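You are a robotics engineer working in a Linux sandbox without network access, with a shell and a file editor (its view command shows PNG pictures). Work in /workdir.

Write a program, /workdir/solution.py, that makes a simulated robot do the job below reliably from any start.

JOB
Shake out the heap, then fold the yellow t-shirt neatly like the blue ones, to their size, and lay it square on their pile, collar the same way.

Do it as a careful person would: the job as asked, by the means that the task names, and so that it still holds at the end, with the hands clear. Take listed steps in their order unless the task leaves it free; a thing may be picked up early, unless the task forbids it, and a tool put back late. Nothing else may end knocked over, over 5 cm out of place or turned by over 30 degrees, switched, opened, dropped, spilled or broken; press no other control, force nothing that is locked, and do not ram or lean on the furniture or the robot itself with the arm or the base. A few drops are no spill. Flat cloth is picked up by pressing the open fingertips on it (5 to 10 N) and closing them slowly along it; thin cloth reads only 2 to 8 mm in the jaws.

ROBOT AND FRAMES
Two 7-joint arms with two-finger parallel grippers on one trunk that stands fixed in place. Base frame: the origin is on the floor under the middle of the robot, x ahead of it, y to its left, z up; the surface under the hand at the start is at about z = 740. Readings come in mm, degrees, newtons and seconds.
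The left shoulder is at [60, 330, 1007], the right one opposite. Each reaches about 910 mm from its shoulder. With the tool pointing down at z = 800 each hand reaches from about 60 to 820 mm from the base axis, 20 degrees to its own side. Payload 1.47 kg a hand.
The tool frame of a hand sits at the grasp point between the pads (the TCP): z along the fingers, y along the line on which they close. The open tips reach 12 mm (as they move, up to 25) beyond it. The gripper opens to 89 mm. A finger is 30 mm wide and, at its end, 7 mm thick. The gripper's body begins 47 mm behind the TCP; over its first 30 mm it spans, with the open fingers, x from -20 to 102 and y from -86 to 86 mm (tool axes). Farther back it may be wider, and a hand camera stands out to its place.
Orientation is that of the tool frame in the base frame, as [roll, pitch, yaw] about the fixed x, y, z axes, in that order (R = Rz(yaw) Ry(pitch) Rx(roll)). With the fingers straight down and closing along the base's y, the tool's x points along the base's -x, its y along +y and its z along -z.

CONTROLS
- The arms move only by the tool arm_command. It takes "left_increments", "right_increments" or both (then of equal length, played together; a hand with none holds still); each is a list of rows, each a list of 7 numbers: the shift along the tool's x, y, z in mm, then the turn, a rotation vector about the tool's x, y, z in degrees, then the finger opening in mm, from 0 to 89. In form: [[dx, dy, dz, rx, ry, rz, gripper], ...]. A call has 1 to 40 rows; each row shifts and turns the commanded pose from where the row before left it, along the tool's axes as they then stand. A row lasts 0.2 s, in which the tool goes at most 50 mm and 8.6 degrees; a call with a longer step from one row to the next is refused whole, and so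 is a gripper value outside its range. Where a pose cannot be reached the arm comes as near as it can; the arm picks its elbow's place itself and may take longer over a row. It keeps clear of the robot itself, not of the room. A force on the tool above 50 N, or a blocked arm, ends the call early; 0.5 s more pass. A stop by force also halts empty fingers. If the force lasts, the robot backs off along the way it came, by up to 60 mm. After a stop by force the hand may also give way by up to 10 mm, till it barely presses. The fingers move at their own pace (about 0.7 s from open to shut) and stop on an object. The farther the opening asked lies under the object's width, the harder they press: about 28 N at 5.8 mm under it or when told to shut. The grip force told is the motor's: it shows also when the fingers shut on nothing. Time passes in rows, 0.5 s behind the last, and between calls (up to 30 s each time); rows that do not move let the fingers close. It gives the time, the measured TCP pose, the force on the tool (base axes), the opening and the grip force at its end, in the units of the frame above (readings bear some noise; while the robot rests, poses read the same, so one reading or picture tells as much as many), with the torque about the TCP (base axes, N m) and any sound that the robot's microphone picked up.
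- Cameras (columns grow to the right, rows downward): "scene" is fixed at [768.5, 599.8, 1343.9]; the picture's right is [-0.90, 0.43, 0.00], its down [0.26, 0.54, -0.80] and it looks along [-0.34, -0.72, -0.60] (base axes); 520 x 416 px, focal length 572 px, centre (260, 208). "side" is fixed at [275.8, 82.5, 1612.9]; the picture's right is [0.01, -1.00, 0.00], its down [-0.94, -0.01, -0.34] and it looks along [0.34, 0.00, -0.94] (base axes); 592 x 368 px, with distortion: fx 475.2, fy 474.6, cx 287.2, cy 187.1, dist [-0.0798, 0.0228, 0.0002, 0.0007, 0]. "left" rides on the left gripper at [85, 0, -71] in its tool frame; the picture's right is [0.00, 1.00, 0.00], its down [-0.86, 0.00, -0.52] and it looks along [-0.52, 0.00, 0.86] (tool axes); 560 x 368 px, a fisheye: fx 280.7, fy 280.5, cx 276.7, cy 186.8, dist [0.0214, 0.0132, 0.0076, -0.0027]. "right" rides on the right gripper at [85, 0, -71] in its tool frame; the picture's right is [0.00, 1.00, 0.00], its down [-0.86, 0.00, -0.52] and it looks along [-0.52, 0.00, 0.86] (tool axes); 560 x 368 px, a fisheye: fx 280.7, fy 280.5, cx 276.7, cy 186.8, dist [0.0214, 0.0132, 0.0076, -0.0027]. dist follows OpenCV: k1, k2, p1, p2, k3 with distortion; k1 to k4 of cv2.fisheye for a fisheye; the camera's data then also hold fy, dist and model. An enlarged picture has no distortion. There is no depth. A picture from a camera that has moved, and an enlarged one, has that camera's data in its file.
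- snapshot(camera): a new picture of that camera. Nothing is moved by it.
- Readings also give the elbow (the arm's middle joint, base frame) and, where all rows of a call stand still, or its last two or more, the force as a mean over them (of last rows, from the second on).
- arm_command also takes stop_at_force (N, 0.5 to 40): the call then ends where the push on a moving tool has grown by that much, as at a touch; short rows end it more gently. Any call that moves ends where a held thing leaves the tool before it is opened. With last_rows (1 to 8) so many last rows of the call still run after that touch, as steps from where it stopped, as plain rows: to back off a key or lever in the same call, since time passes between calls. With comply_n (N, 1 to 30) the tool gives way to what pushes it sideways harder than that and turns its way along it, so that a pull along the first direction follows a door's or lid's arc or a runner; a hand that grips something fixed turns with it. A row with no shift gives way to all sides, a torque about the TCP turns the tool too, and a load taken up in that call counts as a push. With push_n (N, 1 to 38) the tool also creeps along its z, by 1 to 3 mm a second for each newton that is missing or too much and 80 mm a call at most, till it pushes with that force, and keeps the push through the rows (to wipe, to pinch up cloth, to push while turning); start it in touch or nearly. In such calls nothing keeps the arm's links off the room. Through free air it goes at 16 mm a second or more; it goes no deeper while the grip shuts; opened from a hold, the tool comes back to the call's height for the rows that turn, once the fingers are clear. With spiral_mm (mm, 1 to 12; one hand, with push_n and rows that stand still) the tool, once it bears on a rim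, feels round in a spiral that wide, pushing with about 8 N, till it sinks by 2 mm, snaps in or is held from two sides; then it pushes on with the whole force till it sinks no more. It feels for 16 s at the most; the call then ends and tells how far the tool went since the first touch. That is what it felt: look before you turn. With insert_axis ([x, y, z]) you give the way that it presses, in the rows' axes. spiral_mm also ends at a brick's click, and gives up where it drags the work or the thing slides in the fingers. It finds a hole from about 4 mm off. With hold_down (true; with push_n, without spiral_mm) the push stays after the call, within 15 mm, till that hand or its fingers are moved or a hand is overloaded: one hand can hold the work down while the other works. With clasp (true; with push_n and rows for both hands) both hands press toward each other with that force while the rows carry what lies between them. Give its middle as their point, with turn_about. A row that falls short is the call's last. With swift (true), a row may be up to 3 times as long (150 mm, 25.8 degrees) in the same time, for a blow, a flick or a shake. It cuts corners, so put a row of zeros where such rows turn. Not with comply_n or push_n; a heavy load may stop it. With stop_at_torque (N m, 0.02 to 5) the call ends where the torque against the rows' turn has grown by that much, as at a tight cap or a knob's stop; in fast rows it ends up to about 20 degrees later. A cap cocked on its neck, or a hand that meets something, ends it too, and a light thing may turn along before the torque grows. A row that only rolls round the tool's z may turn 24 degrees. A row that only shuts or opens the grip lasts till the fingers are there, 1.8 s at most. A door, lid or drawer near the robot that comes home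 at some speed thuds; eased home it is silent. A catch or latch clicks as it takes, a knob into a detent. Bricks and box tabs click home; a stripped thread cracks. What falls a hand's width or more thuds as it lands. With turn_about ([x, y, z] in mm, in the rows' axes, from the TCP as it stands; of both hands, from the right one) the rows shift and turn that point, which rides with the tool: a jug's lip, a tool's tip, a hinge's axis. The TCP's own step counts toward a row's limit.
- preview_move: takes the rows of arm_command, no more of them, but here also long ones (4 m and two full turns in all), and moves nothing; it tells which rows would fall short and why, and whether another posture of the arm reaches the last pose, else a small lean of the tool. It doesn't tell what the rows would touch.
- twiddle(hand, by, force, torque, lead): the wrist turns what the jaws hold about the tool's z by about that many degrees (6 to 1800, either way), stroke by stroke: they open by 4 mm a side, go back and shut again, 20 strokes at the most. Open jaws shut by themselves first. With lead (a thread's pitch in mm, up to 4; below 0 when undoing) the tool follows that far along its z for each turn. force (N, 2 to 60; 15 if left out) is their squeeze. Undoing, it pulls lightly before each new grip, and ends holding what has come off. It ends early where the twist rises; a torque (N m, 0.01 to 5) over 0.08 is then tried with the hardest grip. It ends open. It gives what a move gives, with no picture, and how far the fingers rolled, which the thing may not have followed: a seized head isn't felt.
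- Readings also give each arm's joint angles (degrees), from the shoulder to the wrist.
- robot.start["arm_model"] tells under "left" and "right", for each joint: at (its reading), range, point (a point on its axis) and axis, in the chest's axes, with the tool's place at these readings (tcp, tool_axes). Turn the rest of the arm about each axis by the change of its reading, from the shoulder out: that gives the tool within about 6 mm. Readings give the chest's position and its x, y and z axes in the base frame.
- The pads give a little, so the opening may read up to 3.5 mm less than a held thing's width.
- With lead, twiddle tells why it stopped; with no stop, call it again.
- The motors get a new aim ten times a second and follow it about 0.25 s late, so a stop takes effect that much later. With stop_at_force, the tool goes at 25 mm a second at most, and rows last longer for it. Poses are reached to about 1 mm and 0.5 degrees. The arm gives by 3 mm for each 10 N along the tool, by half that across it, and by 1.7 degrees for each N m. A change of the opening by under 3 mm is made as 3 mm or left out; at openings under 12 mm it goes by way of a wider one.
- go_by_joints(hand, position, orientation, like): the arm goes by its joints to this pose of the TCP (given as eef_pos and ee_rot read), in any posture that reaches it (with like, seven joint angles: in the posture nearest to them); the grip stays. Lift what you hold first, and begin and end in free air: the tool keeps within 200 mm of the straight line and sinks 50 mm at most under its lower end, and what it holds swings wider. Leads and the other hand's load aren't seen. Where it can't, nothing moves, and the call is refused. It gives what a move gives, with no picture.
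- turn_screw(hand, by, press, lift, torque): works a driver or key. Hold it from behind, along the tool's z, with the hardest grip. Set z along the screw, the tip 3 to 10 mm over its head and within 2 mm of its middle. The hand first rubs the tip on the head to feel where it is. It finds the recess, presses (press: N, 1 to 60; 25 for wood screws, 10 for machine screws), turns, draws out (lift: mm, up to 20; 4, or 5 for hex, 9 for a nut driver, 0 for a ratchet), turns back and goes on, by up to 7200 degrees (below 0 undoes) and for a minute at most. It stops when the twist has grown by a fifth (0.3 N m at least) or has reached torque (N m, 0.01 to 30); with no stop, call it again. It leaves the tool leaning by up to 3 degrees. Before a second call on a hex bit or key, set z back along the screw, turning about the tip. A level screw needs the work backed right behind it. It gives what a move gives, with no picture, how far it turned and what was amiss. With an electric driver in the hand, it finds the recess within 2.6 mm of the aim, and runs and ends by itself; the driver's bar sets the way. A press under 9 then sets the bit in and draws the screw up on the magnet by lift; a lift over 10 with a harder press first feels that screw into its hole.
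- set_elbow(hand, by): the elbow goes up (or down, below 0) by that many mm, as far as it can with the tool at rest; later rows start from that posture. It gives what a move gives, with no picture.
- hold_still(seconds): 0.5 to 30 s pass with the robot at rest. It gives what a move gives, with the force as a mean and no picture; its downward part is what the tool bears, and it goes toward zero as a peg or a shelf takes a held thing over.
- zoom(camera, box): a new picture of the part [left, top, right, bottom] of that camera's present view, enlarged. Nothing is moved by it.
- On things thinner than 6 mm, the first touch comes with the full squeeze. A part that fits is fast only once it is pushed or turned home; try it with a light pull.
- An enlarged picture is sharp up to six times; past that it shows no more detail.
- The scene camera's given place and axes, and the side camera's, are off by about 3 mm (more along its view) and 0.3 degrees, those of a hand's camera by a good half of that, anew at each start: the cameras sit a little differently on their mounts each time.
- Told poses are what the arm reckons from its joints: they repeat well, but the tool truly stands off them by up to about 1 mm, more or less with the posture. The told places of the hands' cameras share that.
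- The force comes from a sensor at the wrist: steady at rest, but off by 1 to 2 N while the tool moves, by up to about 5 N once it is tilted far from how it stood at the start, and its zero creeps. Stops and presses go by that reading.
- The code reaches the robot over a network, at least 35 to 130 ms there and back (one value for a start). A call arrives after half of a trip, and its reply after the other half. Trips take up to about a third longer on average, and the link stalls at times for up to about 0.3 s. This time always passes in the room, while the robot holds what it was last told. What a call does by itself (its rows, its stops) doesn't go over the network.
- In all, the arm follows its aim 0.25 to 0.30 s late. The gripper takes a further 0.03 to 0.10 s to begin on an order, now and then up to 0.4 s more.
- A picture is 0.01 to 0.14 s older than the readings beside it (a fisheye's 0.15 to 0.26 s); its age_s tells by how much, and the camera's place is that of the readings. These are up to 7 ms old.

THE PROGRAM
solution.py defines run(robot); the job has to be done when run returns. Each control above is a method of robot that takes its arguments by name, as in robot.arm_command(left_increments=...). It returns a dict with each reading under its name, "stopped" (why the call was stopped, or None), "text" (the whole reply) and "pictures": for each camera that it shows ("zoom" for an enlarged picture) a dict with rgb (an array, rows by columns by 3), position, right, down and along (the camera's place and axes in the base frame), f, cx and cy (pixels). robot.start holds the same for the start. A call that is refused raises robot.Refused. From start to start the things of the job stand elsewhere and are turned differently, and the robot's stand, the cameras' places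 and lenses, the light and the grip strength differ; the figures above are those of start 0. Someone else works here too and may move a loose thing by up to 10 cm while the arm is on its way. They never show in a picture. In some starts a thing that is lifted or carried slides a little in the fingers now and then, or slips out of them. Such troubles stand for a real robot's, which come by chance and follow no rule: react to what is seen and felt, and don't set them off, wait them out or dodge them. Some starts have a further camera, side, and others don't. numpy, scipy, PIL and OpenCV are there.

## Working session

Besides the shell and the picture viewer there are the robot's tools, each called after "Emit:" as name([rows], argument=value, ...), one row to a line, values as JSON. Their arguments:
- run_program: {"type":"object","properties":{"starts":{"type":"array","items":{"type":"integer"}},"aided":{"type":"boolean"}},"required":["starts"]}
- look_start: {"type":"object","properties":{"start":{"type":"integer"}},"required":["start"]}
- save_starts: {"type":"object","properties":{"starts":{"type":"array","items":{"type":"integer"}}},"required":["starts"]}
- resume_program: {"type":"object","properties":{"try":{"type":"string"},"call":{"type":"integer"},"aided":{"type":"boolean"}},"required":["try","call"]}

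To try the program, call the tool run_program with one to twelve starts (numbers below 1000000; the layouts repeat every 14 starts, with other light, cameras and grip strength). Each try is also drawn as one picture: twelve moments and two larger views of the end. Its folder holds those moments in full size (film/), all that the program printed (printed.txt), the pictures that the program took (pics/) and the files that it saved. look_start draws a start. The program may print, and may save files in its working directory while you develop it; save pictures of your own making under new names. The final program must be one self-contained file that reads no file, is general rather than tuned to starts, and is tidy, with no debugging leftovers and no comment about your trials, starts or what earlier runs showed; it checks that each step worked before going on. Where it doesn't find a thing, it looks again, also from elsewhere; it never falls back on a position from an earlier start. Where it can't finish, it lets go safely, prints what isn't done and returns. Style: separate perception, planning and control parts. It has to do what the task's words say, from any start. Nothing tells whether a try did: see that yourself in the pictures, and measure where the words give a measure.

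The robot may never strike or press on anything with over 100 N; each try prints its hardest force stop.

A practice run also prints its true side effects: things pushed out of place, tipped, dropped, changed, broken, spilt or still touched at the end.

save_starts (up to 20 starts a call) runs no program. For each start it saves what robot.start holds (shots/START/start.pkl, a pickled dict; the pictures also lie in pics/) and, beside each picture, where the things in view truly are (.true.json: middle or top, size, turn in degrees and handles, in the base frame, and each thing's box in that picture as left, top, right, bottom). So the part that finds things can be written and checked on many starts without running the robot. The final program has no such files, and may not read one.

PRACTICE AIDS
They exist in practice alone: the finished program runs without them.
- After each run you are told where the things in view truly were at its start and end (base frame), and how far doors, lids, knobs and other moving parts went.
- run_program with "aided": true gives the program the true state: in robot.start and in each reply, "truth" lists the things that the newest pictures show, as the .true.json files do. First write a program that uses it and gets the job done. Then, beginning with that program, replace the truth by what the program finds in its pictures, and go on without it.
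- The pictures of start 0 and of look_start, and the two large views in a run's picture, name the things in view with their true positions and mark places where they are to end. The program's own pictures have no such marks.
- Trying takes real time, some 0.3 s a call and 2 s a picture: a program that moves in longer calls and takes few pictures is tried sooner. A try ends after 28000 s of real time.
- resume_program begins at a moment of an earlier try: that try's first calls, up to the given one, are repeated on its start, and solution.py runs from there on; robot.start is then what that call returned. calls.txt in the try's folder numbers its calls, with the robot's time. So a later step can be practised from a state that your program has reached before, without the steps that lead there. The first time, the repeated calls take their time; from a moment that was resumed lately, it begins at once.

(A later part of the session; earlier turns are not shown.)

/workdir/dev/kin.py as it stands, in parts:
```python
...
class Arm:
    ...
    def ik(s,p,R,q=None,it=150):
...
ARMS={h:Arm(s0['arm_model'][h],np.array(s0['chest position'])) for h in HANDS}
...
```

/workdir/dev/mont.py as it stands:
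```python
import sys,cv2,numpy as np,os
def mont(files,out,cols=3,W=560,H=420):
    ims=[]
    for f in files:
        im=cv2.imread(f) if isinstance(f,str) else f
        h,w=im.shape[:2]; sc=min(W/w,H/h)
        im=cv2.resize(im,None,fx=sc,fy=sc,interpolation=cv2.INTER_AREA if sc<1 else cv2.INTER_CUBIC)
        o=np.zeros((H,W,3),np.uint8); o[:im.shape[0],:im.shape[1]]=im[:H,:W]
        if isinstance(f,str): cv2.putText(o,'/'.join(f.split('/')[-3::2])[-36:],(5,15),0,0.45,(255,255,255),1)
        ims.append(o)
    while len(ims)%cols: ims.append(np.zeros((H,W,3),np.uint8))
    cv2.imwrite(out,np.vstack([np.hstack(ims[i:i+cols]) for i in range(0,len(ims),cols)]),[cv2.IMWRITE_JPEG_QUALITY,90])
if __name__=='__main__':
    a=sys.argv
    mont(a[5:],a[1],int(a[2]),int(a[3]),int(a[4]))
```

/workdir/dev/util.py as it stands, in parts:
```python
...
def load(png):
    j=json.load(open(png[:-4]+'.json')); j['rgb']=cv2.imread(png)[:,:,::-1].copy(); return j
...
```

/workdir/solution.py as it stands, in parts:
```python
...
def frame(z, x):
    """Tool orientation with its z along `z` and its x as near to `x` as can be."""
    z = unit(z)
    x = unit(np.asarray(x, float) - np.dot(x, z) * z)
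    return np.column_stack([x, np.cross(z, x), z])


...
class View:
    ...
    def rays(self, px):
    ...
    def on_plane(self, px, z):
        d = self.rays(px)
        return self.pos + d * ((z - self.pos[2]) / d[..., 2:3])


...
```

```bash
cd /workdir; mkdir -p src; cat > src/a_head.py <<'E'
"""Shake out the yellow t-shirt, fold it like the blue ones and lay it on their pile.

Lengths are in mm, angles in degrees, forces in N, places in the robot's base frame.
"""
from collections import namedtuple

import cv2
import numpy as np
from scipy import ndimage
from scipy.spatial.transform import Rotation

HANDS = ("left", "right")
SIDE = {"left": 1, "right": -1}
OTHER = {"left": "right", "right": "left"}
SHOULDER = {"left": np.array([60.0, 330.0, 1007.0]), "right": np.array([60.0, -330.0, 1007.0])}
TABLE_Z = 740.0
OPEN = 89.0
TIP = 25.0  # the shut fingers end this far beyond the TCP


def unit(v):
    v = np.asarray(v, float)
    return v / max(np.linalg.norm(v), 1e-9)


def heading(v):
    return float(np.degrees(np.arctan2(v[1], v[0])))


def toward(angle):
    return np.array([np.cos(np.radians(angle)), np.sin(np.radians(angle))])


def wrap(angle, period=360.0):
    return (angle + period / 2) % period - period / 2


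def across(v):
    return np.array([-v[1], v[0]])


def above(xy, height):
    return np.array([xy[0], xy[1], TABLE_Z + height])

E
cat > src/b_camera.py <<'E'

# ---------------------------------------------------------------------------------------------
# Perception
# ---------------------------------------------------------------------------------------------

class View:
    """A picture of a hand's camera (fisheye or enlarged) with the camera's geometry."""

    def __init__(self, picture, gripper=()):
        self.rgb = np.asarray(picture["rgb"])
        self.position = np.asarray(picture["position"], float)
        self.axes = np.array([picture["right"], picture["down"], picture["along"]], float)
        self.focal = np.array([picture["f"], picture.get("fy", picture["f"])], float)
        self.centre = np.array([picture["cx"], picture["cy"]], float)
        self.fisheye = np.asarray(picture["dist"], float) if picture.get("model") == "fisheye" else None
        self.clear = np.ones(self.rgb.shape[:2], np.uint8)
        for corners in gripper:
            outline = np.clip(self.project(corners), -5000, 5000).astype(np.int32)
            cv2.fillConvexPoly(self.clear, cv2.convexHull(outline), 0)

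    def project(self, points):
        local = (np.asarray(points, float) - self.position) @ self.axes.T
        if self.fisheye is None:
            scale = 1 / np.maximum(local[..., 2], 1e-3)
        else:
            radius = np.maximum(np.hypot(local[..., 0], local[..., 1]), 1e-9)
            angle = np.arctan2(radius, local[..., 2])
            square = np.minimum(angle, 1.4) ** 2
            scale = angle * (1 + square * np.polyval(self.fisheye[::-1], square)) / radius
        return local[..., :2] * scale[..., None] * self.focal + self.centre


class Chart:
    """What some views show of a level plane, as a map whose rows go along x and columns along y."""

    def __init__(self, views, z=TABLE_Z + 3, corner=(200.0, -480.0), size=(800, 1280), step=2.0):
        self.corner, self.step = np.asarray(corner, float), step
        x, y = np.meshgrid(*(c + np.arange(0, s, step) for c, s in zip(corner, size)), indexing="ij")
        self.xy = np.stack([x, y], -1)
        points = np.stack([x, y, np.full_like(x, z)], -1)
        self.rgb = np.zeros(x.shape + (3,), np.float32)
        nearest = np.full(x.shape, np.inf)
        for view in views:
            pixels = view.project(points).astype(np.float32)
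            distance = np.linalg.norm(self.xy - view.position[:2], axis=-1)
            better = (cv2.remap(view.clear, pixels, None, cv2.INTER_NEAREST) > 0) & (distance < nearest)
            self.rgb[better] = cv2.remap(view.rgb, pixels, None, cv2.INTER_LINEAR)[better]
            nearest[better] = distance[better]
        self.seen = np.isfinite(nearest)
        level = np.log(cv2.GaussianBlur(self.rgb, (0, 0), 0.7) + 4)
        self.light = level[..., 1]
        warm, yellow = level[..., 0] - level[..., 1], level[..., 1] - level[..., 2]
        self.green = self.seen & (warm < 0.03) & (yellow > 0.1) & (self.light > 3.2)
        mat = [np.median(c[self.green]) for c in (warm, yellow)] if self.green.sum() > 500 else (-0.15, 0.28)
        self.warm, self.yellow = warm - mat[0], yellow - mat[1]  # colours as they differ from the mat's

    def blob(self, mask, least=1500.0):
        """The largest patch of a mask with its holes filled, or None if under `least` square mm."""
        mask = cv2.morphologyEx((mask & self.seen).astype(np.uint8), cv2.MORPH_OPEN, np.ones((3, 3), np.uint8))
        count, labels, stats, _ = cv2.connectedComponentsWithStats(mask)
        if count < 2 or stats[1:, cv2.CC_STAT_AREA].max() * self.step ** 2 < least:
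            return None
        return ndimage.binary_fill_holes(labels == 1 + np.argmax(stats[1:, cv2.CC_STAT_AREA]))

    def shirt(self):
        yellow = (self.yellow > 0.42) & (self.warm > 0.15) & (self.yellow > self.warm - 0.05)
        return self.blob(cv2.morphologyEx(yellow.astype(np.uint8), cv2.MORPH_CLOSE, np.ones((3, 3), np.uint8)) > 0)

    def blue(self):
        return self.blob((self.yellow < -0.3) & (self.warm < 0.13), 8000)

    def outline(self, mask):
        contours, _ = cv2.findContours(mask.astype(np.uint8), cv2.RETR_EXTERNAL, cv2.CHAIN_APPROX_NONE)
        return self.corner + self.step * max(contours, key=len)[:, 0, ::-1]

    def sample(self, values, xy):
        index = np.moveaxis((np.asarray(xy, float) - self.corner) / self.step, -1, 0)
        return ndimage.map_coordinates(values.astype(np.float32), index, order=1, mode="nearest")


def tip_near(chart, mask, point, radius=45.0):
    """For a point on the cloth's outline: the direction that leads from it into the cloth."""
    cloth = chart.xy[mask]
    return unit(cloth[np.linalg.norm(cloth - point, axis=1) < radius].mean(axis=0) - point)


def tips(chart, mask, radius=45.0):
    """The corners that stick out of the cloth's outline, as (point, inward direction, bluntness)."""
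    outline = chart.outline(mask)
    reach = int(radius / chart.step)
    disc = cv2.getStructuringElement(cv2.MORPH_ELLIPSE, (2 * reach + 1,) * 2).astype(np.float32)
    blunt = chart.sample(cv2.filter2D(mask.astype(np.float32), -1, disc / disc.sum()), outline)
    blunt = ndimage.gaussian_filter1d(blunt, 1.5, mode="wrap")
    sharpest = (blunt == ndimage.minimum_filter1d(blunt, reach + 1, mode="wrap")) & (blunt < 0.46)
    return [(outline[i], tip_near(chart, mask, outline[i], radius), float(blunt[i])) for i in np.flatnonzero(sharpest)]

E
cat > src/d_control.py <<'E'

# ---------------------------------------------------------------------------------------------
# Control
# ---------------------------------------------------------------------------------------------

# yaw: where the tool's x (the camera's side) points; lean: the fingers' tilt from straight down, as a level vector
Pose = namedtuple("Pose", "position yaw lean grip")


def orientation(yaw, lean):
    tilt = Rotation.from_rotvec([lean[1], -lean[0], 0], degrees=True)
    return (tilt * Rotation.from_euler("z", yaw, degrees=True)).as_matrix() @ np.diag([1.0, -1.0, -1.0])


def bearing(hand, position):
    return heading(np.asarray(position[:2]) - SHOULDER[hand][:2])


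def stretch_of_arm(hand, position, lean):
    """Distance from the shoulder to the wrist; the arm is straight at 649."""
    fingers = orientation(0, lean)[:, 2]
    flange = np.asarray(position) - 246 * fingers - SHOULDER[hand]
    along = flange @ fingers
    return float(np.hypot(along, np.sqrt(max(flange @ flange - along ** 2, 0)) - 76))


def lean_to_reach(hand, position, lean=(0.0, 0.0), direction=None):
    """The given lean, with as much added along `direction` (else away from the shoulder) as reaching takes."""
    direction = toward(bearing(hand, position)) if direction is None else direction
    options = [np.asarray(lean, float) + extra * direction for extra in range(0, 86, 2)]
    stretches = np.array([stretch_of_arm(hand, position, option) for option in options])
    return options[int(np.argmax(stretches <= max(628.0, stretches.min())))]


def easy_yaw(hand, position, yaw, period=360.0):
    """Among yaw and its repeats, the one nearest to the middle of the wrist's range."""
    middle = bearing(hand, position) - 15 * SIDE[hand]
    return middle + wrap(yaw - middle, period)


class Arms:
    """Moves of both hands, given as poses in the base frame."""

    def __init__(self, robot):
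        self.robot = robot
        self.reading = robot.start
        self.grip = {hand: OPEN for hand in HANDS}
        self.grip = {h: 0.0 if robot.start[h + "_finger_gap"] < 15 else robot.start[h + "_finger_gap"] for h in HANDS}  # dbg

    def axes(self, hand):
        return Rotation.from_euler("xyz", self.reading[hand + "_ee_rot"], degrees=True).as_matrix()

    def position(self, hand):
        return np.array(self.reading[hand + "_eef_pos"], float)

    def force(self, hand):
        return np.array(self.reading[hand + "_wrist_force"], float)

    def gap(self, hand):
        return self.reading[hand + "_finger_gap"]

    def pose(self, hand):
        axes, position = self.axes(hand), self.position(hand)
        lean = unit(axes[:2, 2]) * np.degrees(np.arccos(np.clip(-axes[2, 2], -1, 1)))
        yaw = heading((orientation(0, lean) * [1, -1, -1]).T @ axes[:, 0])
        by_wrist = bearing(hand, position) + SIDE[hand] * self.reading[hand + "_joint angles"][6]
        return Pose(position, by_wrist + wrap(yaw - by_wrist), lean, self.grip[hand])

    def path(self, *legs, step=48.0, turn=8.3):
        """Poses row by row through the legs, each of which changes some fields of some hands' poses.

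        A leg reads {hand: {field: value}, "step": mm a row, "rows": least number of rows}. A hand that is
        sent to a position with no lean given leans as little as reaching it allows.
        """
        now = {hand: self.pose(hand) for hand in HANDS if any(hand in leg for leg in legs)}
        rows = {hand: [pose] for hand, pose in now.items()}
        for leg in legs:
            goal, count = dict(now), leg.get("rows", 1)
            for hand in now:
                change = dict(leg.get(hand, {}))
                if "position" in change:
                    change["position"] = np.asarray(change["position"], float)
                    if "lean" not in change:
                        change["lean"] = lean_to_reach(hand, change["position"])
                a, b = now[hand], now[hand]._replace(**change)
                goal[hand] = b = b._replace(lean=np.asarray(b.lean, float))
                swing = 1.12 * np.hypot(b.yaw - a.yaw, np.linalg.norm(b.lean - a.lean))
                count = max(count, np.linalg.norm(b.position - a.position) / leg.get("step", step), swing / turn)
            count = int(np.ceil(count))
            for hand in now:
                for share in np.arange(1, count + 1) / count:
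                    pose = Pose(*(a + share * (b - a) for a, b in zip(now[hand], goal[hand])))
                    rows[hand].append(pose._replace(grip=goal[hand].grip))
            now = goal
        return rows

    def play(self, rows, **options):
        increments = {}
        for hand, poses in rows.items():
            axes = [orientation(pose.yaw, pose.lean) for pose in poses]
            increments[hand] = [
                [*map(float, axes[i].T @ (poses[i + 1].position - poses[i].position)),
                 *map(float, Rotation.from_matrix(axes[i].T @ axes[i + 1]).as_rotvec(degrees=True)),
                 float(poses[i + 1].grip)] for i in range(len(poses) - 1)]
        for first in range(0, len(next(iter(increments.values()))), 40):
            part = {hand + "_increments": steps[first:first + 40] for hand, steps in increments.items()}
            self.reading = self.robot.arm_command(**part, **options)
            self.grip.update({hand: part[hand + "_increments"][-1][6] for hand in rows})
            if self.reading["stopped"]:
                break
        D.moved(self, rows, options)  # dbg
        return not self.reading["stopped"]

    def move(self, *legs, **options):
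        return self.play(self.path(*legs), **options)

    def hurry(self, *legs):
        return self.play(self.path(*legs, step=110.0, turn=20.0), swift=True)

    def gripper_parts(self, hand):
        """Corner points of boxes round the fingers and the palm, which hide part of the hand's picture."""
        half = self.gap(hand) / 2
        boxes = [((-18, 18), (s * (half - 3), s * (half + 16)), (-40, 27 - half / 3.6)) for s in (1, -1)]
        boxes += [((-20, 20), (s * (half - 12), s * 95), (-70, -22)) for s in (1, -1)]
        boxes += [((-25, 25), (-70, 70), (-75, -48))]
        return [self.position(hand) + np.array(np.meshgrid(*box)).reshape(3, -1).T @ self.axes(hand).T for box in boxes]

    def view(self, hand):
        return View(self.robot.snapshot(camera=hand)["pictures"][hand], self.gripper_parts(hand))

    def close_up(self, hand, view, points):
        """An enlarged picture of the part of the hand's present view that holds these points."""
        pixels = view.project(points)
        limit = np.array(view.rgb.shape[1::-1])
        box = [*np.clip(pixels.min(axis=0), 0, limit - 20), *np.clip(pixels.max(axis=0), 20, limit)]
        picture = self.robot.zoom(camera=hand, box=[int(v) for v in box])["pictures"]["zoom"]
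        return View(picture, self.gripper_parts(hand))

E
cat > src/z_debug.py <<'E'

import time, json, pickle
class D:
    T0 = time.time(); n = 0; arms = None; calls = 0
    @classmethod
    def log(c, *a):
        t = c.arms.reading["t"] if c.arms else 0
        def f(x):
            if isinstance(x, (np.ndarray, list, tuple)):
                return "[" + ",".join(f(v) for v in x) + "]"
            if isinstance(x, dict):
                return "{" + " ".join(f"{k}:{f(v)}" for k, v in x.items()) + "}"
            if isinstance(x, (float, np.floating)):
                return f"{x:.0f}" if abs(x) >= 20 else f"{x:.2f}".rstrip("0").rstrip(".")
            return str(x)
        with open("log.txt", "a") as o:
            o.write(f"{t:6.1f} {time.time() - c.T0:5.0f}s " + " ".join(f(x) for x in a) + "\n")
    @classmethod
    def truth(c):
        th = c.arms.reading.get("truth") or []
        th = th["things"] if isinstance(th, dict) else th
        for t in th:
            if "yellow" in t["name"]:
                return t
    @classmethod
    def moved(c, arms, rows, options):
        c.arms = arms
        out = []
        for h in HANDS:
            p = arms.pose(h)
            err = np.linalg.norm(rows[h][-1].position - p.position) if h in rows else 0
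            out += [h[0].upper(), p.position, "y", round(p.yaw), "l", np.round(p.lean).astype(int), "g", arms.gap(h), "F", arms.force(h)] + (["ERR", err] if err > 5 else [])
        t = c.truth()
        c.log("  mv", len(next(iter(rows.values()))) - 1, options or "", *out, arms.reading["stopped"] or "", *([t["own_corners"], t["neck"], t["lies_open"]] if t else []))
        if options.get("push_n") or arms.reading["stopped"]:
            c.log("  tx", " | ".join(l for l in arms.reading["text"].split("\n") if not l.startswith(("left_", "right_", "chest", "t:", "left joints", "right joints", "truth")))[:400])
    @classmethod
    def chart(c, chart, name, marks=(), lines=(), mask=None):
        im = np.clip(chart.rgb, 0, 255).astype(np.uint8)[:, :, ::-1].copy()
        px = lambda p: tuple(int(round(v)) for v in ((np.asarray(p[:2]) - chart.corner) / chart.step)[::-1])
        if mask is not None:
            cv2.drawContours(im, cv2.findContours(mask.astype(np.uint8), cv2.RETR_EXTERNAL, cv2.CHAIN_APPROX_NONE)[0], -1, (255, 0, 255), 1)
        for l in lines:
            cv2.polylines(im, [np.array([px(p) for p in l])], False, (255, 255, 0), 1)
        for m in marks:
            cv2.circle(im, px(m), 4, (0, 0, 255), 1)
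        im = im[::-1, ::-1].copy()
        c.n += 1
        cv2.putText(im, f"{c.n} {name} t={c.arms.reading['t'] if c.arms else 0}", (5, 16), 0, 0.55, (255, 255, 255), 1)
        cv2.imwrite(f"d{c.n:02d}_{name}.jpg", im)
E
cat > dev/build.py <<'E'
import sys,re
parts=[p for p in sys.argv[1:] if not p.startswith('-')]
final='-final' in sys.argv
src=''.join(open(p).read() for p in parts)
if final: src=''.join(l for l in src.splitlines(True) if '# dbg' not in l)
else: src+=open('/workdir/src/z_debug.py').read()
out=[a[3:] for a in sys.argv if a.startswith('-o=')]
compile(src,'solution.py','exec')
open(out[0] if out else '/workdir/solution.py','w').write(src)
E
cat > dev/e3.py <<'E'

Pinch = namedtuple("Pinch", "point closing opening")


def survey(arms, middle=0.0):
    legs = {}
    for hand in HANDS:
        lean = 17 * toward(-70 * SIDE[hand])
        position = np.array([540, middle + 190 * SIDE[hand], 1200.0])
        legs[hand] = dict(position=position, yaw=-70.0 * SIDE[hand], lean=lean_to_reach(hand, position, lean), grip=OPEN)
    arms.hurry(legs, {"rows": 1})
    return [arms.view(hand) for hand in HANDS]


def pinch_pose(hand, pinch, height):
    yaw = easy_yaw(hand, pinch.point, heading(pinch.closing) + 90, 180)
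    direction = toward(yaw) * np.sign(toward(yaw) @ toward(bearing(hand, pinch.point)))
    lean = lean_to_reach(hand, above(pinch.point, TIP), direction=direction)
    fingers = orientation(yaw, lean)[:, 2]
    corner = 15 * np.sin(np.radians(np.linalg.norm(lean)))
    position = above(pinch.point, corner) + 0.6 * corner * np.append(direction, 0) - fingers * (TIP + height)
    return dict(position=position, yaw=yaw, lean=lean, grip=pinch.opening)


def pinch(arms, pinches, hover=90.0):
    arms.hurry({h: pinch_pose(h, p, hover) for h, p in pinches.items()})
    arms.move({h: pinch_pose(h, p, 8) for h, p in pinches.items()})
    arms.move(*({h: dict(grip=p.opening * s) for h, p in pinches.items()} for s in (1, 0.5, 0)), push_n=7)


def drag_tail(arms, hand, middle):
    s = SIDE[hand]
    p = arms.position(hand)
    top = np.array([450, middle - s * 270, TABLE_Z + 510])
    mid = np.array([(p[0] + 450) / 2, (p[1] + top[1]) / 2, TABLE_Z + 480])
    arms.move({hand: dict(position=p + [0, 0, 150])}, {hand: dict(position=mid, yaw=easy_yaw(hand, top, -70 * s))}, {hand: dict(position=top)})
    D.log("hanging", arms.gap(hand))
    arms.move({hand: dict(position=[430, middle + s * 270, TABLE_Z + 110])})


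def tail(arms, hand, middle):
    s = SIDE[hand]
    holder = arms.position(OTHER[hand])
    position = np.array([440, middle + s * 200, 1120.0])
    arms.hurry({hand: dict(position=position, yaw=-80.0 * s, lean=15 * toward(-80 * s), grip=OPEN)}, {"rows": 1})
    chart = Chart([arms.view(hand)])
    mask = chart.shirt()
    found = tips(chart, mask)
    point, inward, _ = max(found, key=lambda t: np.linalg.norm(t[0] - holder[:2]) - 150 * t[2])
    D.chart(chart, "tail", [t[0] for t in found], [[point, point + 40 * inward]], mask)
    return Pinch(point + 22 * inward, across(inward), 64.0)


def park(hand):
    return dict(position=[330, SIDE[hand] * 480, 1120], yaw=-40.0 * SIDE[hand], grip=OPEN)


def pair(arms, centre, span, yaws, lean=(0, 0)):
    out = {}
    for h in HANDS:
        position = np.asarray(centre, float) + [0, SIDE[h] * span / 2, 0]
        out[h] = dict(position=position, yaw=yaws[h], lean=lean_to_reach(h, position, lean))
    return out


def spread(arms, middle, height, start):
    line = arms.position("left") - arms.position("right")
    span = np.linalg.norm(line)
    turn = wrap(90 - heading(line))
    yaws = {h: arms.pose(h).yaw + turn for h in HANDS}
    D.log("yaws", yaws, "span", span)
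    centre = [500, middle, TABLE_Z + min(height, 420)]
    arms.move({h: dict(position=arms.position(h) + [0, 0, 140]) for h in HANDS}, pair(arms, centre, span - 30, yaws))
    pull = lambda: (arms.force("right")[1] - arms.force("left")[1]) / 2
    slack = pull()
    span -= 30
    while span < 640 and pull() - slack < 1.5 and min(arms.gap(h) for h in HANDS) > 0.8:
        span += 50 if pull() - slack < 0.5 else 25
        arms.move(pair(arms, centre, span, yaws))
    D.log("stretched", span, pull() - slack)
    span -= max(0, pull() - slack - 1.5) * 8
    up = lambda dx, dz: pair(arms, np.add(centre, [dx, 0, dz]), span, yaws)
    arms.play(arms.path(up(60, 50), up(-60, -20), up(60, 50), up(-60, -20), up(0, 0), step=148, turn=24), swift=True)
    arms.move(pair(arms, [start, middle, TABLE_Z + height], span, yaws))
    arms.robot.snapshot(camera="scene")
    arms.move(pair(arms, [440, middle, TABLE_Z + 80], span, yaws, (15, 0)), pair(arms, [350, middle, TABLE_Z + 38], span, yaws, (15, 0)))
    held = {h: arms.position(h)[:2] for h in HANDS}
    arms.move({h: dict(grip=50) for h in HANDS}, {h: dict(position=arms.position(h) + [-15, 0, 90]) for h in HANDS})
    return held


def run(robot):
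    arms = Arms(robot)
    D.arms = arms
    views = survey(arms, 100)
    chart = Chart(views)
    mask = chart.shirt()
    centre = chart.xy[mask].mean(axis=0)
    middle = 50.0 if centre[1] > 100 else -20.0
    found = tips(chart, mask)
    point, inward, _ = max(found, key=lambda t: np.linalg.norm(t[0] - centre) - 250 * t[2])
    D.chart(chart, "heap", [t[0] for t in found], [[point, point + 40 * inward]], mask)
    hand = "left" if point[1] > centre[1] else "right"
    arms.hurry({OTHER[hand]: park(OTHER[hand])})
    pinch(arms, {hand: Pinch(point + 22 * inward, across(inward), 64.0)}, 130)
    drag_tail(arms, hand, middle)
    pinch(arms, {OTHER[hand]: tail(arms, OTHER[hand], middle)})
    arms.move({hand: dict(grip=OPEN)})
    arms.hurry({hand: park(hand)})
    hand = OTHER[hand]
    drag_tail(arms, hand, middle)
    pinch(arms, {OTHER[hand]: tail(arms, OTHER[hand], middle)})
    held = spread(arms, middle, 380, 740)
    chart = Chart(survey(arms, middle))
    mask = chart.shirt()
    found = tips(chart, mask)
    far = max(found, key=lambda t: t[0][0] - 100 * t[2])
    keep = min(HANDS, key=lambda h: np.linalg.norm(held[h] - far[0]))
    near = min(found, key=lambda t: np.linalg.norm(t[0] - held[keep]) + 200 * t[2])
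    D.chart(chart, "diagonal", [t[0] for t in found], [[far[0], near[0]]], mask)
    pinch(arms, {keep: Pinch(near[0] + 22 * near[1], across(near[1]), 64.0), OTHER[keep]: Pinch(far[0] + 22 * far[1], across(far[1]), 64.0)})
    spread(arms, middle, 510, 830)
    views = survey(arms, middle)
    chart = Chart(views)
    mask = chart.shirt()
    D.chart(chart, "side", [t[0] for t in tips(chart, mask)], [], mask)
    arms.close_up("left", views[0], [above(p, 0) for p in chart.outline(mask)])
E
python3 dev/build.py src/a_head.py src/b_camera.py src/d_control.py dev/e3.py
cat > dev/fake.py <<'E'
"""Kinematic stand-in for the robot: checks row limits and reach, shows a stored ortho picture."""
import sys,pickle,copy,os; sys.path.insert(0,'/workdir/dev')
import numpy as np, cv2
from scipy.spatial.transform import Rotation as Rot
import kin, lib0
class Fake:
    class Refused(Exception): pass
    def __init__(s,n=0,pic=None,ik=True):
        s.start=pickle.load(open(f'/workdir/shots/{n}/start.pkl','rb')); s.r={k:v for k,v in s.start.items() if k not in('pictures','arm_model')}
        s.src=lib0.View(pic or s.start['pictures']['left']); s.useik=ik
        s.p={h:np.array(s.r[h+'_eef_pos']) for h in lib0.HANDS}; s.R={h:Rot.from_euler('xyz',s.r[h+'_ee_rot'],degrees=True).as_matrix() for h in lib0.HANDS}
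        s.q={h:np.array(s.r[h+'_joint angles']) for h in lib0.HANDS}
    def arm_command(s,**k):
        m=3 if k.get('swift') else 1
        for h in lib0.HANDS:
            rows=k.get(h+'_increments')
            if not rows: continue
            assert 1<=len(rows)<=40; worst=0
            for r in rows:
                assert np.linalg.norm(r[:3])<=50*m and np.linalg.norm(r[3:6])<=8.6*m and 0<=r[6]<=89,r
                s.p[h]=s.p[h]+s.R[h]@r[:3]; s.R[h]=s.R[h]@Rot.from_rotvec(r[3:6],degrees=True).as_matrix()
                if s.useik:
                    s.q[h],e=kin.ARMS[h].ik(s.p[h],s.R[h],s.q[h],25); worst=max(worst,e)
            if worst>3: print('reach',h,round(worst),s.p[h].round(),s.q[h].round())
            n=len(rows)
            s.r.update({h+'_eef_pos':list(s.p[h]),h+'_ee_rot':list(Rot.from_matrix(s.R[h]).as_euler('xyz',degrees=True)),h+'_joint angles':list(s.q[h]),h+'_finger_gap':max(2.4,rows[-1][6])})
        s.r['t']=round(s.r['t']+0.2*n+0.5,1)
        return dict(s.r)
    def hold_still(s,seconds): return dict(s.r)
    def render(s,pic,shape):
        pic['rgb']=np.zeros(shape+(3,),np.uint8); v=lib0.View(pic)
        px=np.stack(np.meshgrid(np.arange(shape[1]),np.arange(shape[0])),-1)
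        u=s.src.project(v.on_plane(px,742)).astype(np.float32)
        pic['rgb']=cv2.remap(s.src.rgb,u,None,cv2.INTER_LINEAR); return pic
    def cam(s,h):
        R=s.R[h]; pic=dict(s.start['pictures'][h]); pic.update(position=s.p[h]+R@[85,0,-71],right=R@[0,1,0],down=R@[-0.855,0,-0.519],along=R@[-0.519,0,0.855]); return pic
    def snapshot(s,camera):
        if camera not in s.p: return dict(s.r,pictures={camera:s.start['pictures'][camera]})
        return dict(s.r,pictures={camera:s.render(s.cam(camera),(368,560))})
    def zoom(s,camera,box):
        pic=s.cam(camera); pic['rgb']=0; v=lib0.View(pic); d=v.rays(np.array([box[:2],box[2:]],float))@v.R.T; d=d[:,:2]/d[:,2:]
        f=560/np.ptp(d,axis=0).max(); c=280-f*d.mean(0); pic.update(f=f,fy=f,cx=c[0],cy=c[1],model=None)
        return dict(s.r,pictures={'zoom':s.render(pic,(560,560))})
if __name__=='__main__':
    sys.path.insert(0,'/workdir'); import solution, shutil
    shutil.rmtree('/workdir/tmp/fake',ignore_errors=True); os.makedirs('/workdir/tmp/fake'); os.chdir('/workdir/tmp/fake')
    import util
    solution.run(Fake(int(sys.argv[1]),util.load('/workdir/'+sys.argv[2]) if len(sys.argv)>2 else None))
E
python3 dev/fake.py 2; cut -c1-200 tmp/fake/log.txt | grep -v ' tx '
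```

```text
reach right 166 [632. 113. 855.] [ 173.  -67. -111.   67.  -74.   77.   73.]
reach right 167 [652. 112. 776.] [ 173.  -83. -101.   62.  -92.   79.   73.]
reach right 164 [652. 112. 776.] [ 173.  -88.  -92.   62. -101.   84.   72.]
reach right 152 [ 500.  -23. 1160.] [170. -46. -83.  59. -52. 116. 129.]
   2.1     0s   mv 8 {swift:True} L [540,290,1200] y -70 l [6,-16] g 89 F [0,0,0] R [540,-90,1200] y 70 l [6,16] g 89 F [0,0,0] 
   3.2     0s   mv 3 {swift:True} L [330,480,1120] y -40 l [0,0] g 89 F [0,0,0] R [540,-90,1200] y 70 l [6,16] g 89 F [0,0,0] 
   4.7     0s   mv 5 {swift:True} L [330,480,1120] y -40 l [0,0] g 89 F [0,0,0] R [623,113,894] y -3 l [14,-1] g 64 F [0,0,0] 
   5.8     0s   mv 3  L [330,480,1120] y -40 l [0,0] g 89 F [0,0,0] R [652,112,776] y -3 l [14,-1] g 64 F [0,0,0] 
   6.9     0s   mv 3 {push_n:7} L [330,480,1120] y -40 l [0,0] g 89 F [0,0,0] R [652,112,776] y -3 l [14,-1] g 2.4 F [0,0,0] 
  11.2     0s   mv 19  L [330,480,1120] y -40 l [0,0] g 89 F [0,0,0] R [450,320,1250] y 70 l [26,43] g 2.4 F [0,0,0] 
  11.2     0s hanging 2.4
  14.7     0s   mv 15  L [330,480,1120] y -40 l [0,0] g 89 F [0,0,0] R [430,-220,850] y 70 l [0,0] g 2.4 F [0,0,0] 
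  16.0     0s   mv 4 {swift:True} L [440,250,1120] y -80 l [3,-15] g 89 F [0,0,0] R [430,-220,850] y 70 l [0,0] g 2.4 F [0,0,0] 
  17.1     1s   mv 3 {swift:True} L [561,212,855] y -82 l [0,0] g 64 F [0,0,0] R [430,-220,850] y 70 l [0,0] g 2.4 F [0,0,0] 
  18.0     1s   mv 2  L [561,212,773] y -82 l [0,0] g 64 F [0,0,0] R [430,-220,850] y 70 l [0,0] g 2.4 F [0,0,0] 
  19.1     1s   mv 3 {push_n:7} L [561,212,773] y -82 l [0,0] g 2.4 F [0,0,0] R [430,-220,850] y 70 l [0,0] g 2.4 F [0,0,0] 
  19.8     1s   mv 1  L [561,212,773] y -82 l [0,0] g 2.4 F [0,0,0] R [430,-220,850] y 70 l [0,0] g 89 F [0,0,0] 
  21.1     1s   mv 4 {swift:True} L [561,212,773] y -82 l [0,0] g 2.4 F [0,0,0] R [330,-480,1120] y 40 l [0,0] g 89 F [0,0,0] 
  25.0     1s   mv 17  L [450,-220,1250] y -70 l [20,-28] g 2.4 F [0,0,0] R [330,-480,1120] y 40 l [0,0] g 89 F [0,0,0] 
  25.0     1s hanging 2.4
  28.5     1s   mv 15  L [430,320,850] y -70 l [0,0] g 2.4 F [0,0,0] R [330,-480,1120] y 40 l [0,0] g 89 F [0,0,0] 
  30.0     1s   mv 5 {swift:True} L [430,320,850] y -70 l [0,0] g 2.4 F [0,0,0] R [440,-150,1120] y 80 l [3,15] g 89 F [0,0,0] 
  31.3     1s   mv 4 {swift:True} L [430,320,850] y -70 l [0,0] g 2.4 F [0,0,0] R [615,71,855] y 14 l [0,0] g 64 F [0,0,0] 
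  32.2     1s   mv 2  L [430,320,850] y -70 l [0,0] g 2.4 F [0,0,0] R [615,71,773] y 14 l [0,0] g 64 F [0,0,0] 
  33.3     1s   mv 3 {push_n:7} L [430,320,850] y -70 l [0,0] g 2.4 F [0,0,0] R [615,71,773] y 14 l [0,0] g 2.4 F [0,0,0] 
  33.3     1s yaws {left:-107 right:-22} span 320
  35.8     1s   mv 10  L [500,195,1120] y -107 l [0,0] g 2.4 F [0,0,0] R [500,-95,1120] y -22 l [0,0] g 2.4 F [0,0,0] 
  36.5     1s   mv 1  L [500,220,1120] y -107 l [0,0] g 2.4 F [0,0,0] R [500,-120,1120] y -22 l [0,0] g 2.4 F [0,0,0] 
  37.2     1s   mv 1  L [500,245,1120] y -107 l [0,0] g 2.4 F [0,0,0] R [500,-145,1120] y -22 l [0,0] g 2.4 F [0,0,0] 
  37.9     1s   mv 1  L [500,270,1120] y -107 l [0,0] g 2.4 F [0,0,0] R [500,-170,1120] y -22 l [0,0] g 2.4 F [0,0,0] 
  38.6     1s   mv 1  L [500,295,1120] y -107 l [0,0] g 2.4 F [0,0,0] R [500,-195,1120] y -22 l [0,0] g 2.4 F [0,0,0] 
  39.3     1s   mv 1  L [500,320,1120] y -107 l [0,0] g 2.4 F [0,0,0] R [500,-220,1120] y -22 l [0,0] g 2.4 F [0,0,0] 
  40.0     1s   mv 1  L [500,345,1120] y -107 l [0,0] g 2.4 F [0,0,0] R [500,-245,1120] y -22 l [0,0] g 2.4 F [0,0,0] 
  40.7     1s   mv 1  L [500,370,1120] y -107 l [0,0] g 2.4 F [0,0,0] R [500,-270,1120] y -22 l [0,0] g 2.4 F [0,0,0] 
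  41.4     1s   mv 1  L [500,395,1120] y -107 l [0,0] g 2.4 F [0,0,0] R [500,-295,1120] y -22 l [0,0] g 2.4 F [0,0,0] 
  41.4     1s stretched 690 0
  42.9     1s   mv 5 {swift:True} L [500,395,1120] y -107 l [0,0] g 2.4 F [0,0,0] R [500,-295,1120] y -22 l [0,0] g 2.4 F [0,0,0] 
  44.4     1s   mv 5  L [740,395,1120] y -107 l [18,2] g 2.4 F [0,0,0] R [740,-295,1120] y -22 l [18,1] g 2.4 F [0,0,0] 
  47.3     1s   mv 12  L [350,395,778] y -107 l [15,0] g 2.4 F [0,0,0] R [350,-295,778] y -22 l [15,0] g 2.4 F [0,0,0] 
  48.6     1s   mv 4  L [335,395,868] y -107 l [0,0] g 50 F [0,0,0] R [335,-295,868] y -22 l [0,0] g 50 F [0,0,0] 
  50.5     1s   mv 7 {swift:True} L [540,240,1200] y -70 l [6,-16] g 89 F [0,0,0] R [540,-140,1200] y 70 l [6,16] g 89 F [0,0,0] 
  52.0     1s   mv 5 {swift:True} L [495,189,855] y -71 l [0,0] g 64 F [0,0,0] R [632,113,855] y -4 l [14,-1] g 64 F [0,0,0] 
  52.9     1s   mv 2  L [495,189,773] y -71 l [0,0] g 64 F [0,0,0] R [652,112,776] y -4 l [14,-1] g 64 F [0,0,0] 
  54.0     1s   mv 3 {push_n:7} L [495,189,773] y -71 l [0,0] g 2.4 F [0,0,0] R [652,112,776] y -4 l [14,-1] g 2.4 F [0,0,0] 
  54.0     1s yaws {left:-135 right:-68} span 175
  56.9     1s   mv 12  L [500,123,1160] y -135 l [0,0] g 2.4 F [0,0,0] R [500,-23,1160] y -68 l [0,0] g 2.4 F [0,0,0] 
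  57.6     1s   mv 1  L [500,148,1160] y -135 l [0,0] g 2.4 F [0,0,0] R [500,-48,1160] y -68 l [0,0] g 2.4 F [0,0,0] 
  58.3     1s   mv 1  L [500,173,1160] y -135 l [0,0] g 2.4 F [0,0,0] R [500,-73,1160] y -68 l [0,0] g 2.4 F [0,0,0] 
  59.0     1s   mv 1  L [500,198,1160] y -135 l [0,0] g 2.4 F [0,0,0] R [500,-98,1160] y -68 l [0,0] g 2.4 F [0,0,0] 
  59.7     1s   mv 1  L [500,223,1160] y -135 l [0,0] g 2.4 F [0,0,0] R [500,-123,1160] y -68 l [0,0] g 2.4 F [0,0,0] 
  60.4     1s   mv 1  L [500,248,1160] y -135 l [0,0] g 2.4 F [0,0,0] R [500,-148,1160] y -68 l [0,0] g 2.4 F [0,0,0] 
  61.1     1s   mv 1  L [500,273,1160] y -135 l [0,0] g 2.4 F [0,0,0] R [500,-173,1160] y -68 l [0,0] g 2.4 F [0,0,0] 
  61.8     1s   mv 1  L [500,298,1160] y -135 l [0,0] g 2.4 F [0,0,0] R [500,-198,1160] y -68 l [0,0] g 2.4 F [0,0,0] 
  62.5     1s   mv 1  L [500,323,1160] y -135 l [0,0] g 2.4 F [0,0,0] R [500,-223,1160] y -68 l [0,0] g 2.4 F [0,0,0] 
  63.2     1s   mv 1  L [500,348,1160] y -135 l [0,0] g 2.4 F [0,0,0] R [500,-248,1160] y -68 l [0,0] g 2.4 F [0,0,0] 
  63.9     1s   mv 1  L [500,373,1160] y -135 l [0,0] g 2.4 F [0,0,0] R [500,-273,1160] y -68 l [0,0] g 2.4 F [0,0,0] 
  63.9     1s stretched 645 0
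  65.4     1s   mv 5 {swift:True} L [500,373,1160] y -135 l [0,0] g 2.4 F [0,0,0] R [500,-273,1160] y -68 l [0,0] g 2.4 F [0,0,0] 
  67.5     1s   mv 8  L [830,373,1250] y -135 l [52,3] g 2.4 F [0,0,0] R [830,-273,1250] y -68 l [54,4] g 2.4 F [0,0,0] 
  71.2     1s   mv 16  L [350,373,778] y -135 l [15,0] g 2.4 F [0,0,0] R [350,-273,778] y -68 l [15,0] g 2.4 F [0,0,0] 
  72.5     1s   mv 4  L [335,373,868] y -135 l [0,0] g 50 F [0,0,0] R [335,-273,868] y -68 l [0,0] g 50 F [0,0,0] 
  74.8     1s   mv 9 {swift:True} L [540,240,1200] y -70 l [6,-16] g 89 F [0,0,0] R [540,-140,1200] y 70 l [6,16] g 89 F [0,0,0] 
```

Emit:
run_program(starts=[0,1,2,3,4,5,6,10], aided=true)

```text
start 0: the program ran to its end; ended at 103 s after 49 calls; force stops 0; side effects: none; picture: runs/005_start0/film.png
truly, at the start (base frame, mm): yellow t-shirt middle [554.0, 148.0, 775.0], its own corners (two of the hem, then the upper outer ends) [[562.0, 192.0, 741.0], [582.0, 142.0, 742.0], [564.0, 33.0, 741.0], [497.0, 188.0, 741.0]], the middle of its top edge [554.0, 119.0, 796.0], 18% lying open; napkin middle [619.0, -275.0, 753.0], its own corners [[577.0, -242.0, 741.0], [625.0, -181.0, 743.0], [789.0, -252.0, 741.0], [544.0, -397.0, 741.0]], 41% lying open; folded blue t-shirt middle [651.0, 537.0, 779.0], turned -70.0 degrees; folded blue t-shirt middle [660.0, 546.0, 758.0], turned -72.0 degrees; white laundry board middle [655.0, 543.0, 744.0], turned -71.0 degrees
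truly, at the end (base frame, mm): yellow t-shirt middle [481.0, 59.0, 745.0], its own corners (two of the hem, then the upper outer ends) [[374.0, -105.0, 761.0], [548.0, -185.0, 742.0], [746.0, 99.0, 748.0], [294.0, 178.0, 743.0]], the middle of its top edge [541.0, 172.0, 762.0], 76% lying open

start 1: the program ran to its end; ended at 89 s after 47 calls; force stops 0; side effects: none; picture: runs/005_start1/film.png
truly, at the start (base frame, mm): yellow t-shirt middle [558.0, 44.0, 772.0], its own corners (two of the hem, then the upper outer ends) [[479.0, 40.0, 741.0], [551.0, 49.0, 741.0], [607.0, -54.0, 741.0], [503.0, 121.0, 741.0]], the middle of its top edge [642.0, 22.0, 745.0], 20% lying open; folded blue t-shirt middle [610.0, 383.0, 779.0], turned -75.0 degrees; napkin middle [620.0, -375.0, 753.0], its own corners [[577.0, -342.0, 741.0], [625.0, -281.0, 743.0], [789.0, -352.0, 741.0], [544.0, -497.0, 741.0]], 41% lying open; folded blue t-shirt middle [620.0, 395.0, 758.0], turned -78.0 degrees; white laundry board middle [614.0, 388.0, 744.0], turned -76.0 degrees
truly, at the end (base frame, mm): yellow t-shirt middle [417.0, -44.0, 744.0], its own corners (two of the hem, then the upper outer ends) [[323.0, 225.0, 745.0], [463.0, 6.0, 742.0], [309.0, -292.0, 744.0], [618.0, 78.0, 750.0]], the middle of its top edge [532.0, -170.0, 742.0], 69% lying open

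start 2: the program ran to its end; ended at 110 s after 49 calls; force stops 0; side effects: none; picture: runs/005_start2/film.png
truly, at the start (base frame, mm): yellow t-shirt middle [555.0, 148.0, 775.0], its own corners (two of the hem, then the upper outer ends) [[562.0, 192.0, 741.0], [582.0, 142.0, 742.0], [564.0, 32.0, 741.0], [497.0, 188.0, 741.0]], the middle of its top edge [554.0, 118.0, 796.0], 18% lying open; napkin middle [619.0, -275.0, 753.0], its own corners [[577.0, -243.0, 741.0], [625.0, -181.0, 743.0], [789.0, -253.0, 741.0], [544.0, -397.0, 741.0]], 41% lying open
truly, at the end (base frame, mm): yellow t-shirt middle [482.0, 77.0, 746.0], its own corners (two of the hem, then the upper outer ends) [[381.0, -107.0, 757.0], [596.0, -150.0, 742.0], [733.0, 129.0, 745.0], [348.0, 216.0, 743.0]], the middle of its top edge [526.0, 203.0, 763.0], 77% lying open

start 3: the program ran to its end; ended at 96 s after 49 calls; force stops 0; side effects: none; picture: runs/005_start3/film.png
truly, at the start (base frame, mm): yellow t-shirt middle [555.0, 148.0, 775.0], its own corners (two of the hem, then the upper outer ends) [[562.0, 192.0, 741.0], [582.0, 142.0, 742.0], [564.0, 32.0, 741.0], [497.0, 188.0, 741.0]], the middle of its top edge [554.0, 118.0, 796.0], 18% lying open; folded blue t-shirt middle [589.0, 570.0, 779.0], turned -78.0 degrees; folded blue t-shirt middle [600.0, 582.0, 758.0], turned -80.0 degrees; white laundry board middle [594.0, 575.0, 744.0], turned -79.0 degrees; napkin middle [619.0, -275.0, 753.0], its own corners [[577.0, -243.0, 741.0], [625.0, -181.0, 743.0], [789.0, -253.0, 741.0], [544.0, -397.0, 741.0]], 41% lying open
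truly, at the end (base frame, mm): yellow t-shirt middle [481.0, 57.0, 744.0], its own corners (two of the hem, then the upper outer ends) [[515.0, 56.0, 741.0], [301.0, -77.0, 683.0], [374.0, 210.0, 756.0], [743.0, 60.0, 750.0]], the middle of its top edge [544.0, 223.0, 742.0], 73% lying open

start 4: the program ran to its end; ended at 100 s after 49 calls; force stops 0; side effects: none; picture: runs/005_start4/film.png
truly, at the start (base frame, mm): yellow t-shirt middle [552.0, 26.0, 772.0], its own corners (two of the hem, then the upper outer ends) [[631.0, 31.0, 741.0], [559.0, 22.0, 741.0], [503.0, 124.0, 741.0], [607.0, -51.0, 741.0]], the middle of its top edge [468.0, 48.0, 745.0], 20% lying open; napkin middle [620.0, -375.0, 753.0], its own corners [[577.0, -342.0, 741.0], [625.0, -281.0, 743.0], [789.0, -352.0, 741.0], [544.0, -497.0, 741.0]], 41% lying open; folded blue t-shirt middle [562.0, 430.0, 779.0], turned -116.0 degrees; folded blue t-shirt middle [571.0, 434.0, 758.0], turned -118.0 degrees; white laundry board middle [569.0, 431.0, 744.0], turned -117.0 degrees
truly, at the end (base frame, mm): yellow t-shirt middle [483.0, -21.0, 745.0], its own corners (two of the hem, then the upper outer ends) [[381.0, -203.0, 754.0], [531.0, -268.0, 750.0], [735.0, -3.0, 744.0], [374.0, 151.0, 755.0]], the middle of its top edge [542.0, 160.0, 742.0], 83% lying open

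start 5: the program ran to its end; ended at 97 s after 49 calls; force stops 0; side effects: none; picture: runs/005_start5/film.png
truly, at the start (base frame, mm): yellow t-shirt middle [558.0, 44.0, 772.0], its own corners (two of the hem, then the upper outer ends) [[479.0, 40.0, 741.0], [551.0, 49.0, 741.0], [607.0, -54.0, 741.0], [503.0, 121.0, 741.0]], the middle of its top edge [642.0, 22.0, 745.0], 20% lying open; napkin middle [620.0, -375.0, 753.0], its own corners [[577.0, -342.0, 741.0], [625.0, -281.0, 743.0], [789.0, -352.0, 741.0], [544.0, -497.0, 741.0]], 41% lying open; folded blue t-shirt middle [624.0, 468.0, 779.0], turned -112.0 degrees; folded blue t-shirt middle [633.0, 472.0, 758.0], turned -115.0 degrees; white laundry board middle [630.0, 470.0, 744.0], turned -113.0 degrees
truly, at the end (base frame, mm): yellow t-shirt middle [484.0, 2.0, 744.0], its own corners (two of the hem, then the upper outer ends) [[581.0, -236.0, 747.0], [371.0, -191.0, 756.0], [374.0, 156.0, 762.0], [746.0, 53.0, 742.0]], the middle of its top edge [520.0, 188.0, 742.0], 86% lying open

start 6: the program crashed; ended at 96 s after 46 calls; force stops 2, the hardest at 66 N; side effects: cook tee on the floor; picture: runs/005_start6/film.png
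truly, at the start (base frame, mm): yellow t-shirt middle [552.0, 26.0, 772.0], its own corners (two of the hem, then the upper outer ends) [[631.0, 31.0, 741.0], [559.0, 22.0, 741.0], [503.0, 124.0, 741.0], [607.0, -51.0, 741.0]], the middle of its top edge [468.0, 48.0, 745.0], 20% lying open; napkin middle [620.0, -375.0, 753.0], its own corners [[577.0, -342.0, 741.0], [625.0, -281.0, 743.0], [789.0, -352.0, 741.0], [544.0, -497.0, 741.0]], 41% lying open; folded blue t-shirt middle [550.0, 471.0, 779.0], turned -73.0 degrees; folded blue t-shirt middle [559.0, 483.0, 758.0], turned -76.0 degrees; white laundry board middle [554.0, 477.0, 744.0], turned -75.0 degrees
truly, at the end (base frame, mm): yellow t-shirt middle [256.0, -34.0, 30.0], its own corners (two of the hem, then the upper outer ends) [[377.0, -105.0, 2.0], [323.0, 164.0, 7.0], [170.0, 142.0, 57.0], [231.0, -255.0, 15.0]], the middle of its top edge [128.0, -80.0, 53.0], 45% lying open
Traceback (most recent call last):
  File "solution.py", line 404, in run
    D.chart(chart, "side", [t[0] for t in tips(chart, mask)], [], mask)
                                          ~~~~^^^^^^^^^^^^^
  File "solution.py", line 133, in tips
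    outline = chart.outline(mask)
  File "solution.py", line 117, in outline
    contours, _ = cv2.findContours(mask.astype(np.uint8), cv2.RETR_EXTERNAL, cv2.CHAIN_APPROX_NONE)
                                   ^^^^^^^^^^^
AttributeError: 'NoneType' object has no attribute 'astype'

start 10: the program ran to its end; ended at 100 s after 49 calls; force stops 0; side effects: none; picture: runs/005_start10/film.png
truly, at the start (base frame, mm): yellow t-shirt middle [558.0, 44.0, 772.0], its own corners (two of the hem, then the upper outer ends) [[479.0, 40.0, 741.0], [551.0, 49.0, 741.0], [607.0, -54.0, 741.0], [503.0, 121.0, 741.0]], the middle of its top edge [642.0, 22.0, 745.0], 20% lying open; napkin middle [620.0, -375.0, 753.0], its own corners [[577.0, -342.0, 741.0], [625.0, -281.0, 743.0], [789.0, -352.0, 741.0], [544.0, -497.0, 741.0]], 41% lying open; folded blue t-shirt middle [649.0, 329.0, 779.0], turned -62.0 degrees; folded blue t-shirt middle [655.0, 333.0, 758.0], turned -64.0 degrees; white laundry board middle [651.0, 335.0, 744.0], turned -63.0 degrees
truly, at the end (base frame, mm): yellow t-shirt middle [495.0, -14.0, 746.0], its own corners (two of the hem, then the upper outer ends) [[294.0, 164.0, 756.0], [586.0, 213.0, 761.0], [746.0, -45.0, 749.0], [358.0, -185.0, 767.0]], the middle of its top edge [536.0, -179.0, 742.0], 85% lying open
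```

```bash
cd /workdir; ls runs/005_start0 runs/005_start0/*/ | head -60 | tr '\n' ' '; for s in 0 1 2 3 4 5 6 10; do tail -1 $(find runs/005_start$s -name log.txt) | cut -c1-16; done; python3 dev/mont.py tmp/a.jpg 5 400 250 $(for s in 0 1 2 3 4 5 10 6; do find runs/005_start$s -name 'd0*.jpg' | sort; done)
```

```text
runs/005_start0: calls.txt d01_heap.jpg d02_tail.jpg d03_tail.jpg d04_diagonal.jpg d05_side.jpg film film.png log.txt pics printed.txt solution.py  runs/005_start0/film/: 00_0s.png 01_15s.png 02_24s.png 03_40s.png 04_45s.png 05_62s.png 06_64s.png 07_75s.png 08_82s.png 09_94s.png 10_94s.png 11_103s.png  runs/005_start0/pics/: 000_left.json 000_left.png 000_right.json 000_right.png 000_scene.json 000_scene.png 000_side.json 000_side.png 002_left.json 002_left.png 003_right.json 003_right.png 014_left.json 014_left.png 026_right.json 026_right.png 037_scene.json 037_scene.png 042_left.json 042_left.png 043_right.json 043_right.png 056_scene.json 056_scene.png 061_left.json 061_left.png 062_right.json 062_right.png 063_zoom.json 063_zoom.png  102.3   997s   
  88.4   732s   
 109.1  1016s   
  95.9   944s   
  99.8   927s   
  96.3   869s   
  95.4   841s   
  99.5   930s   
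```

View /workdir/tmp/a.jpg

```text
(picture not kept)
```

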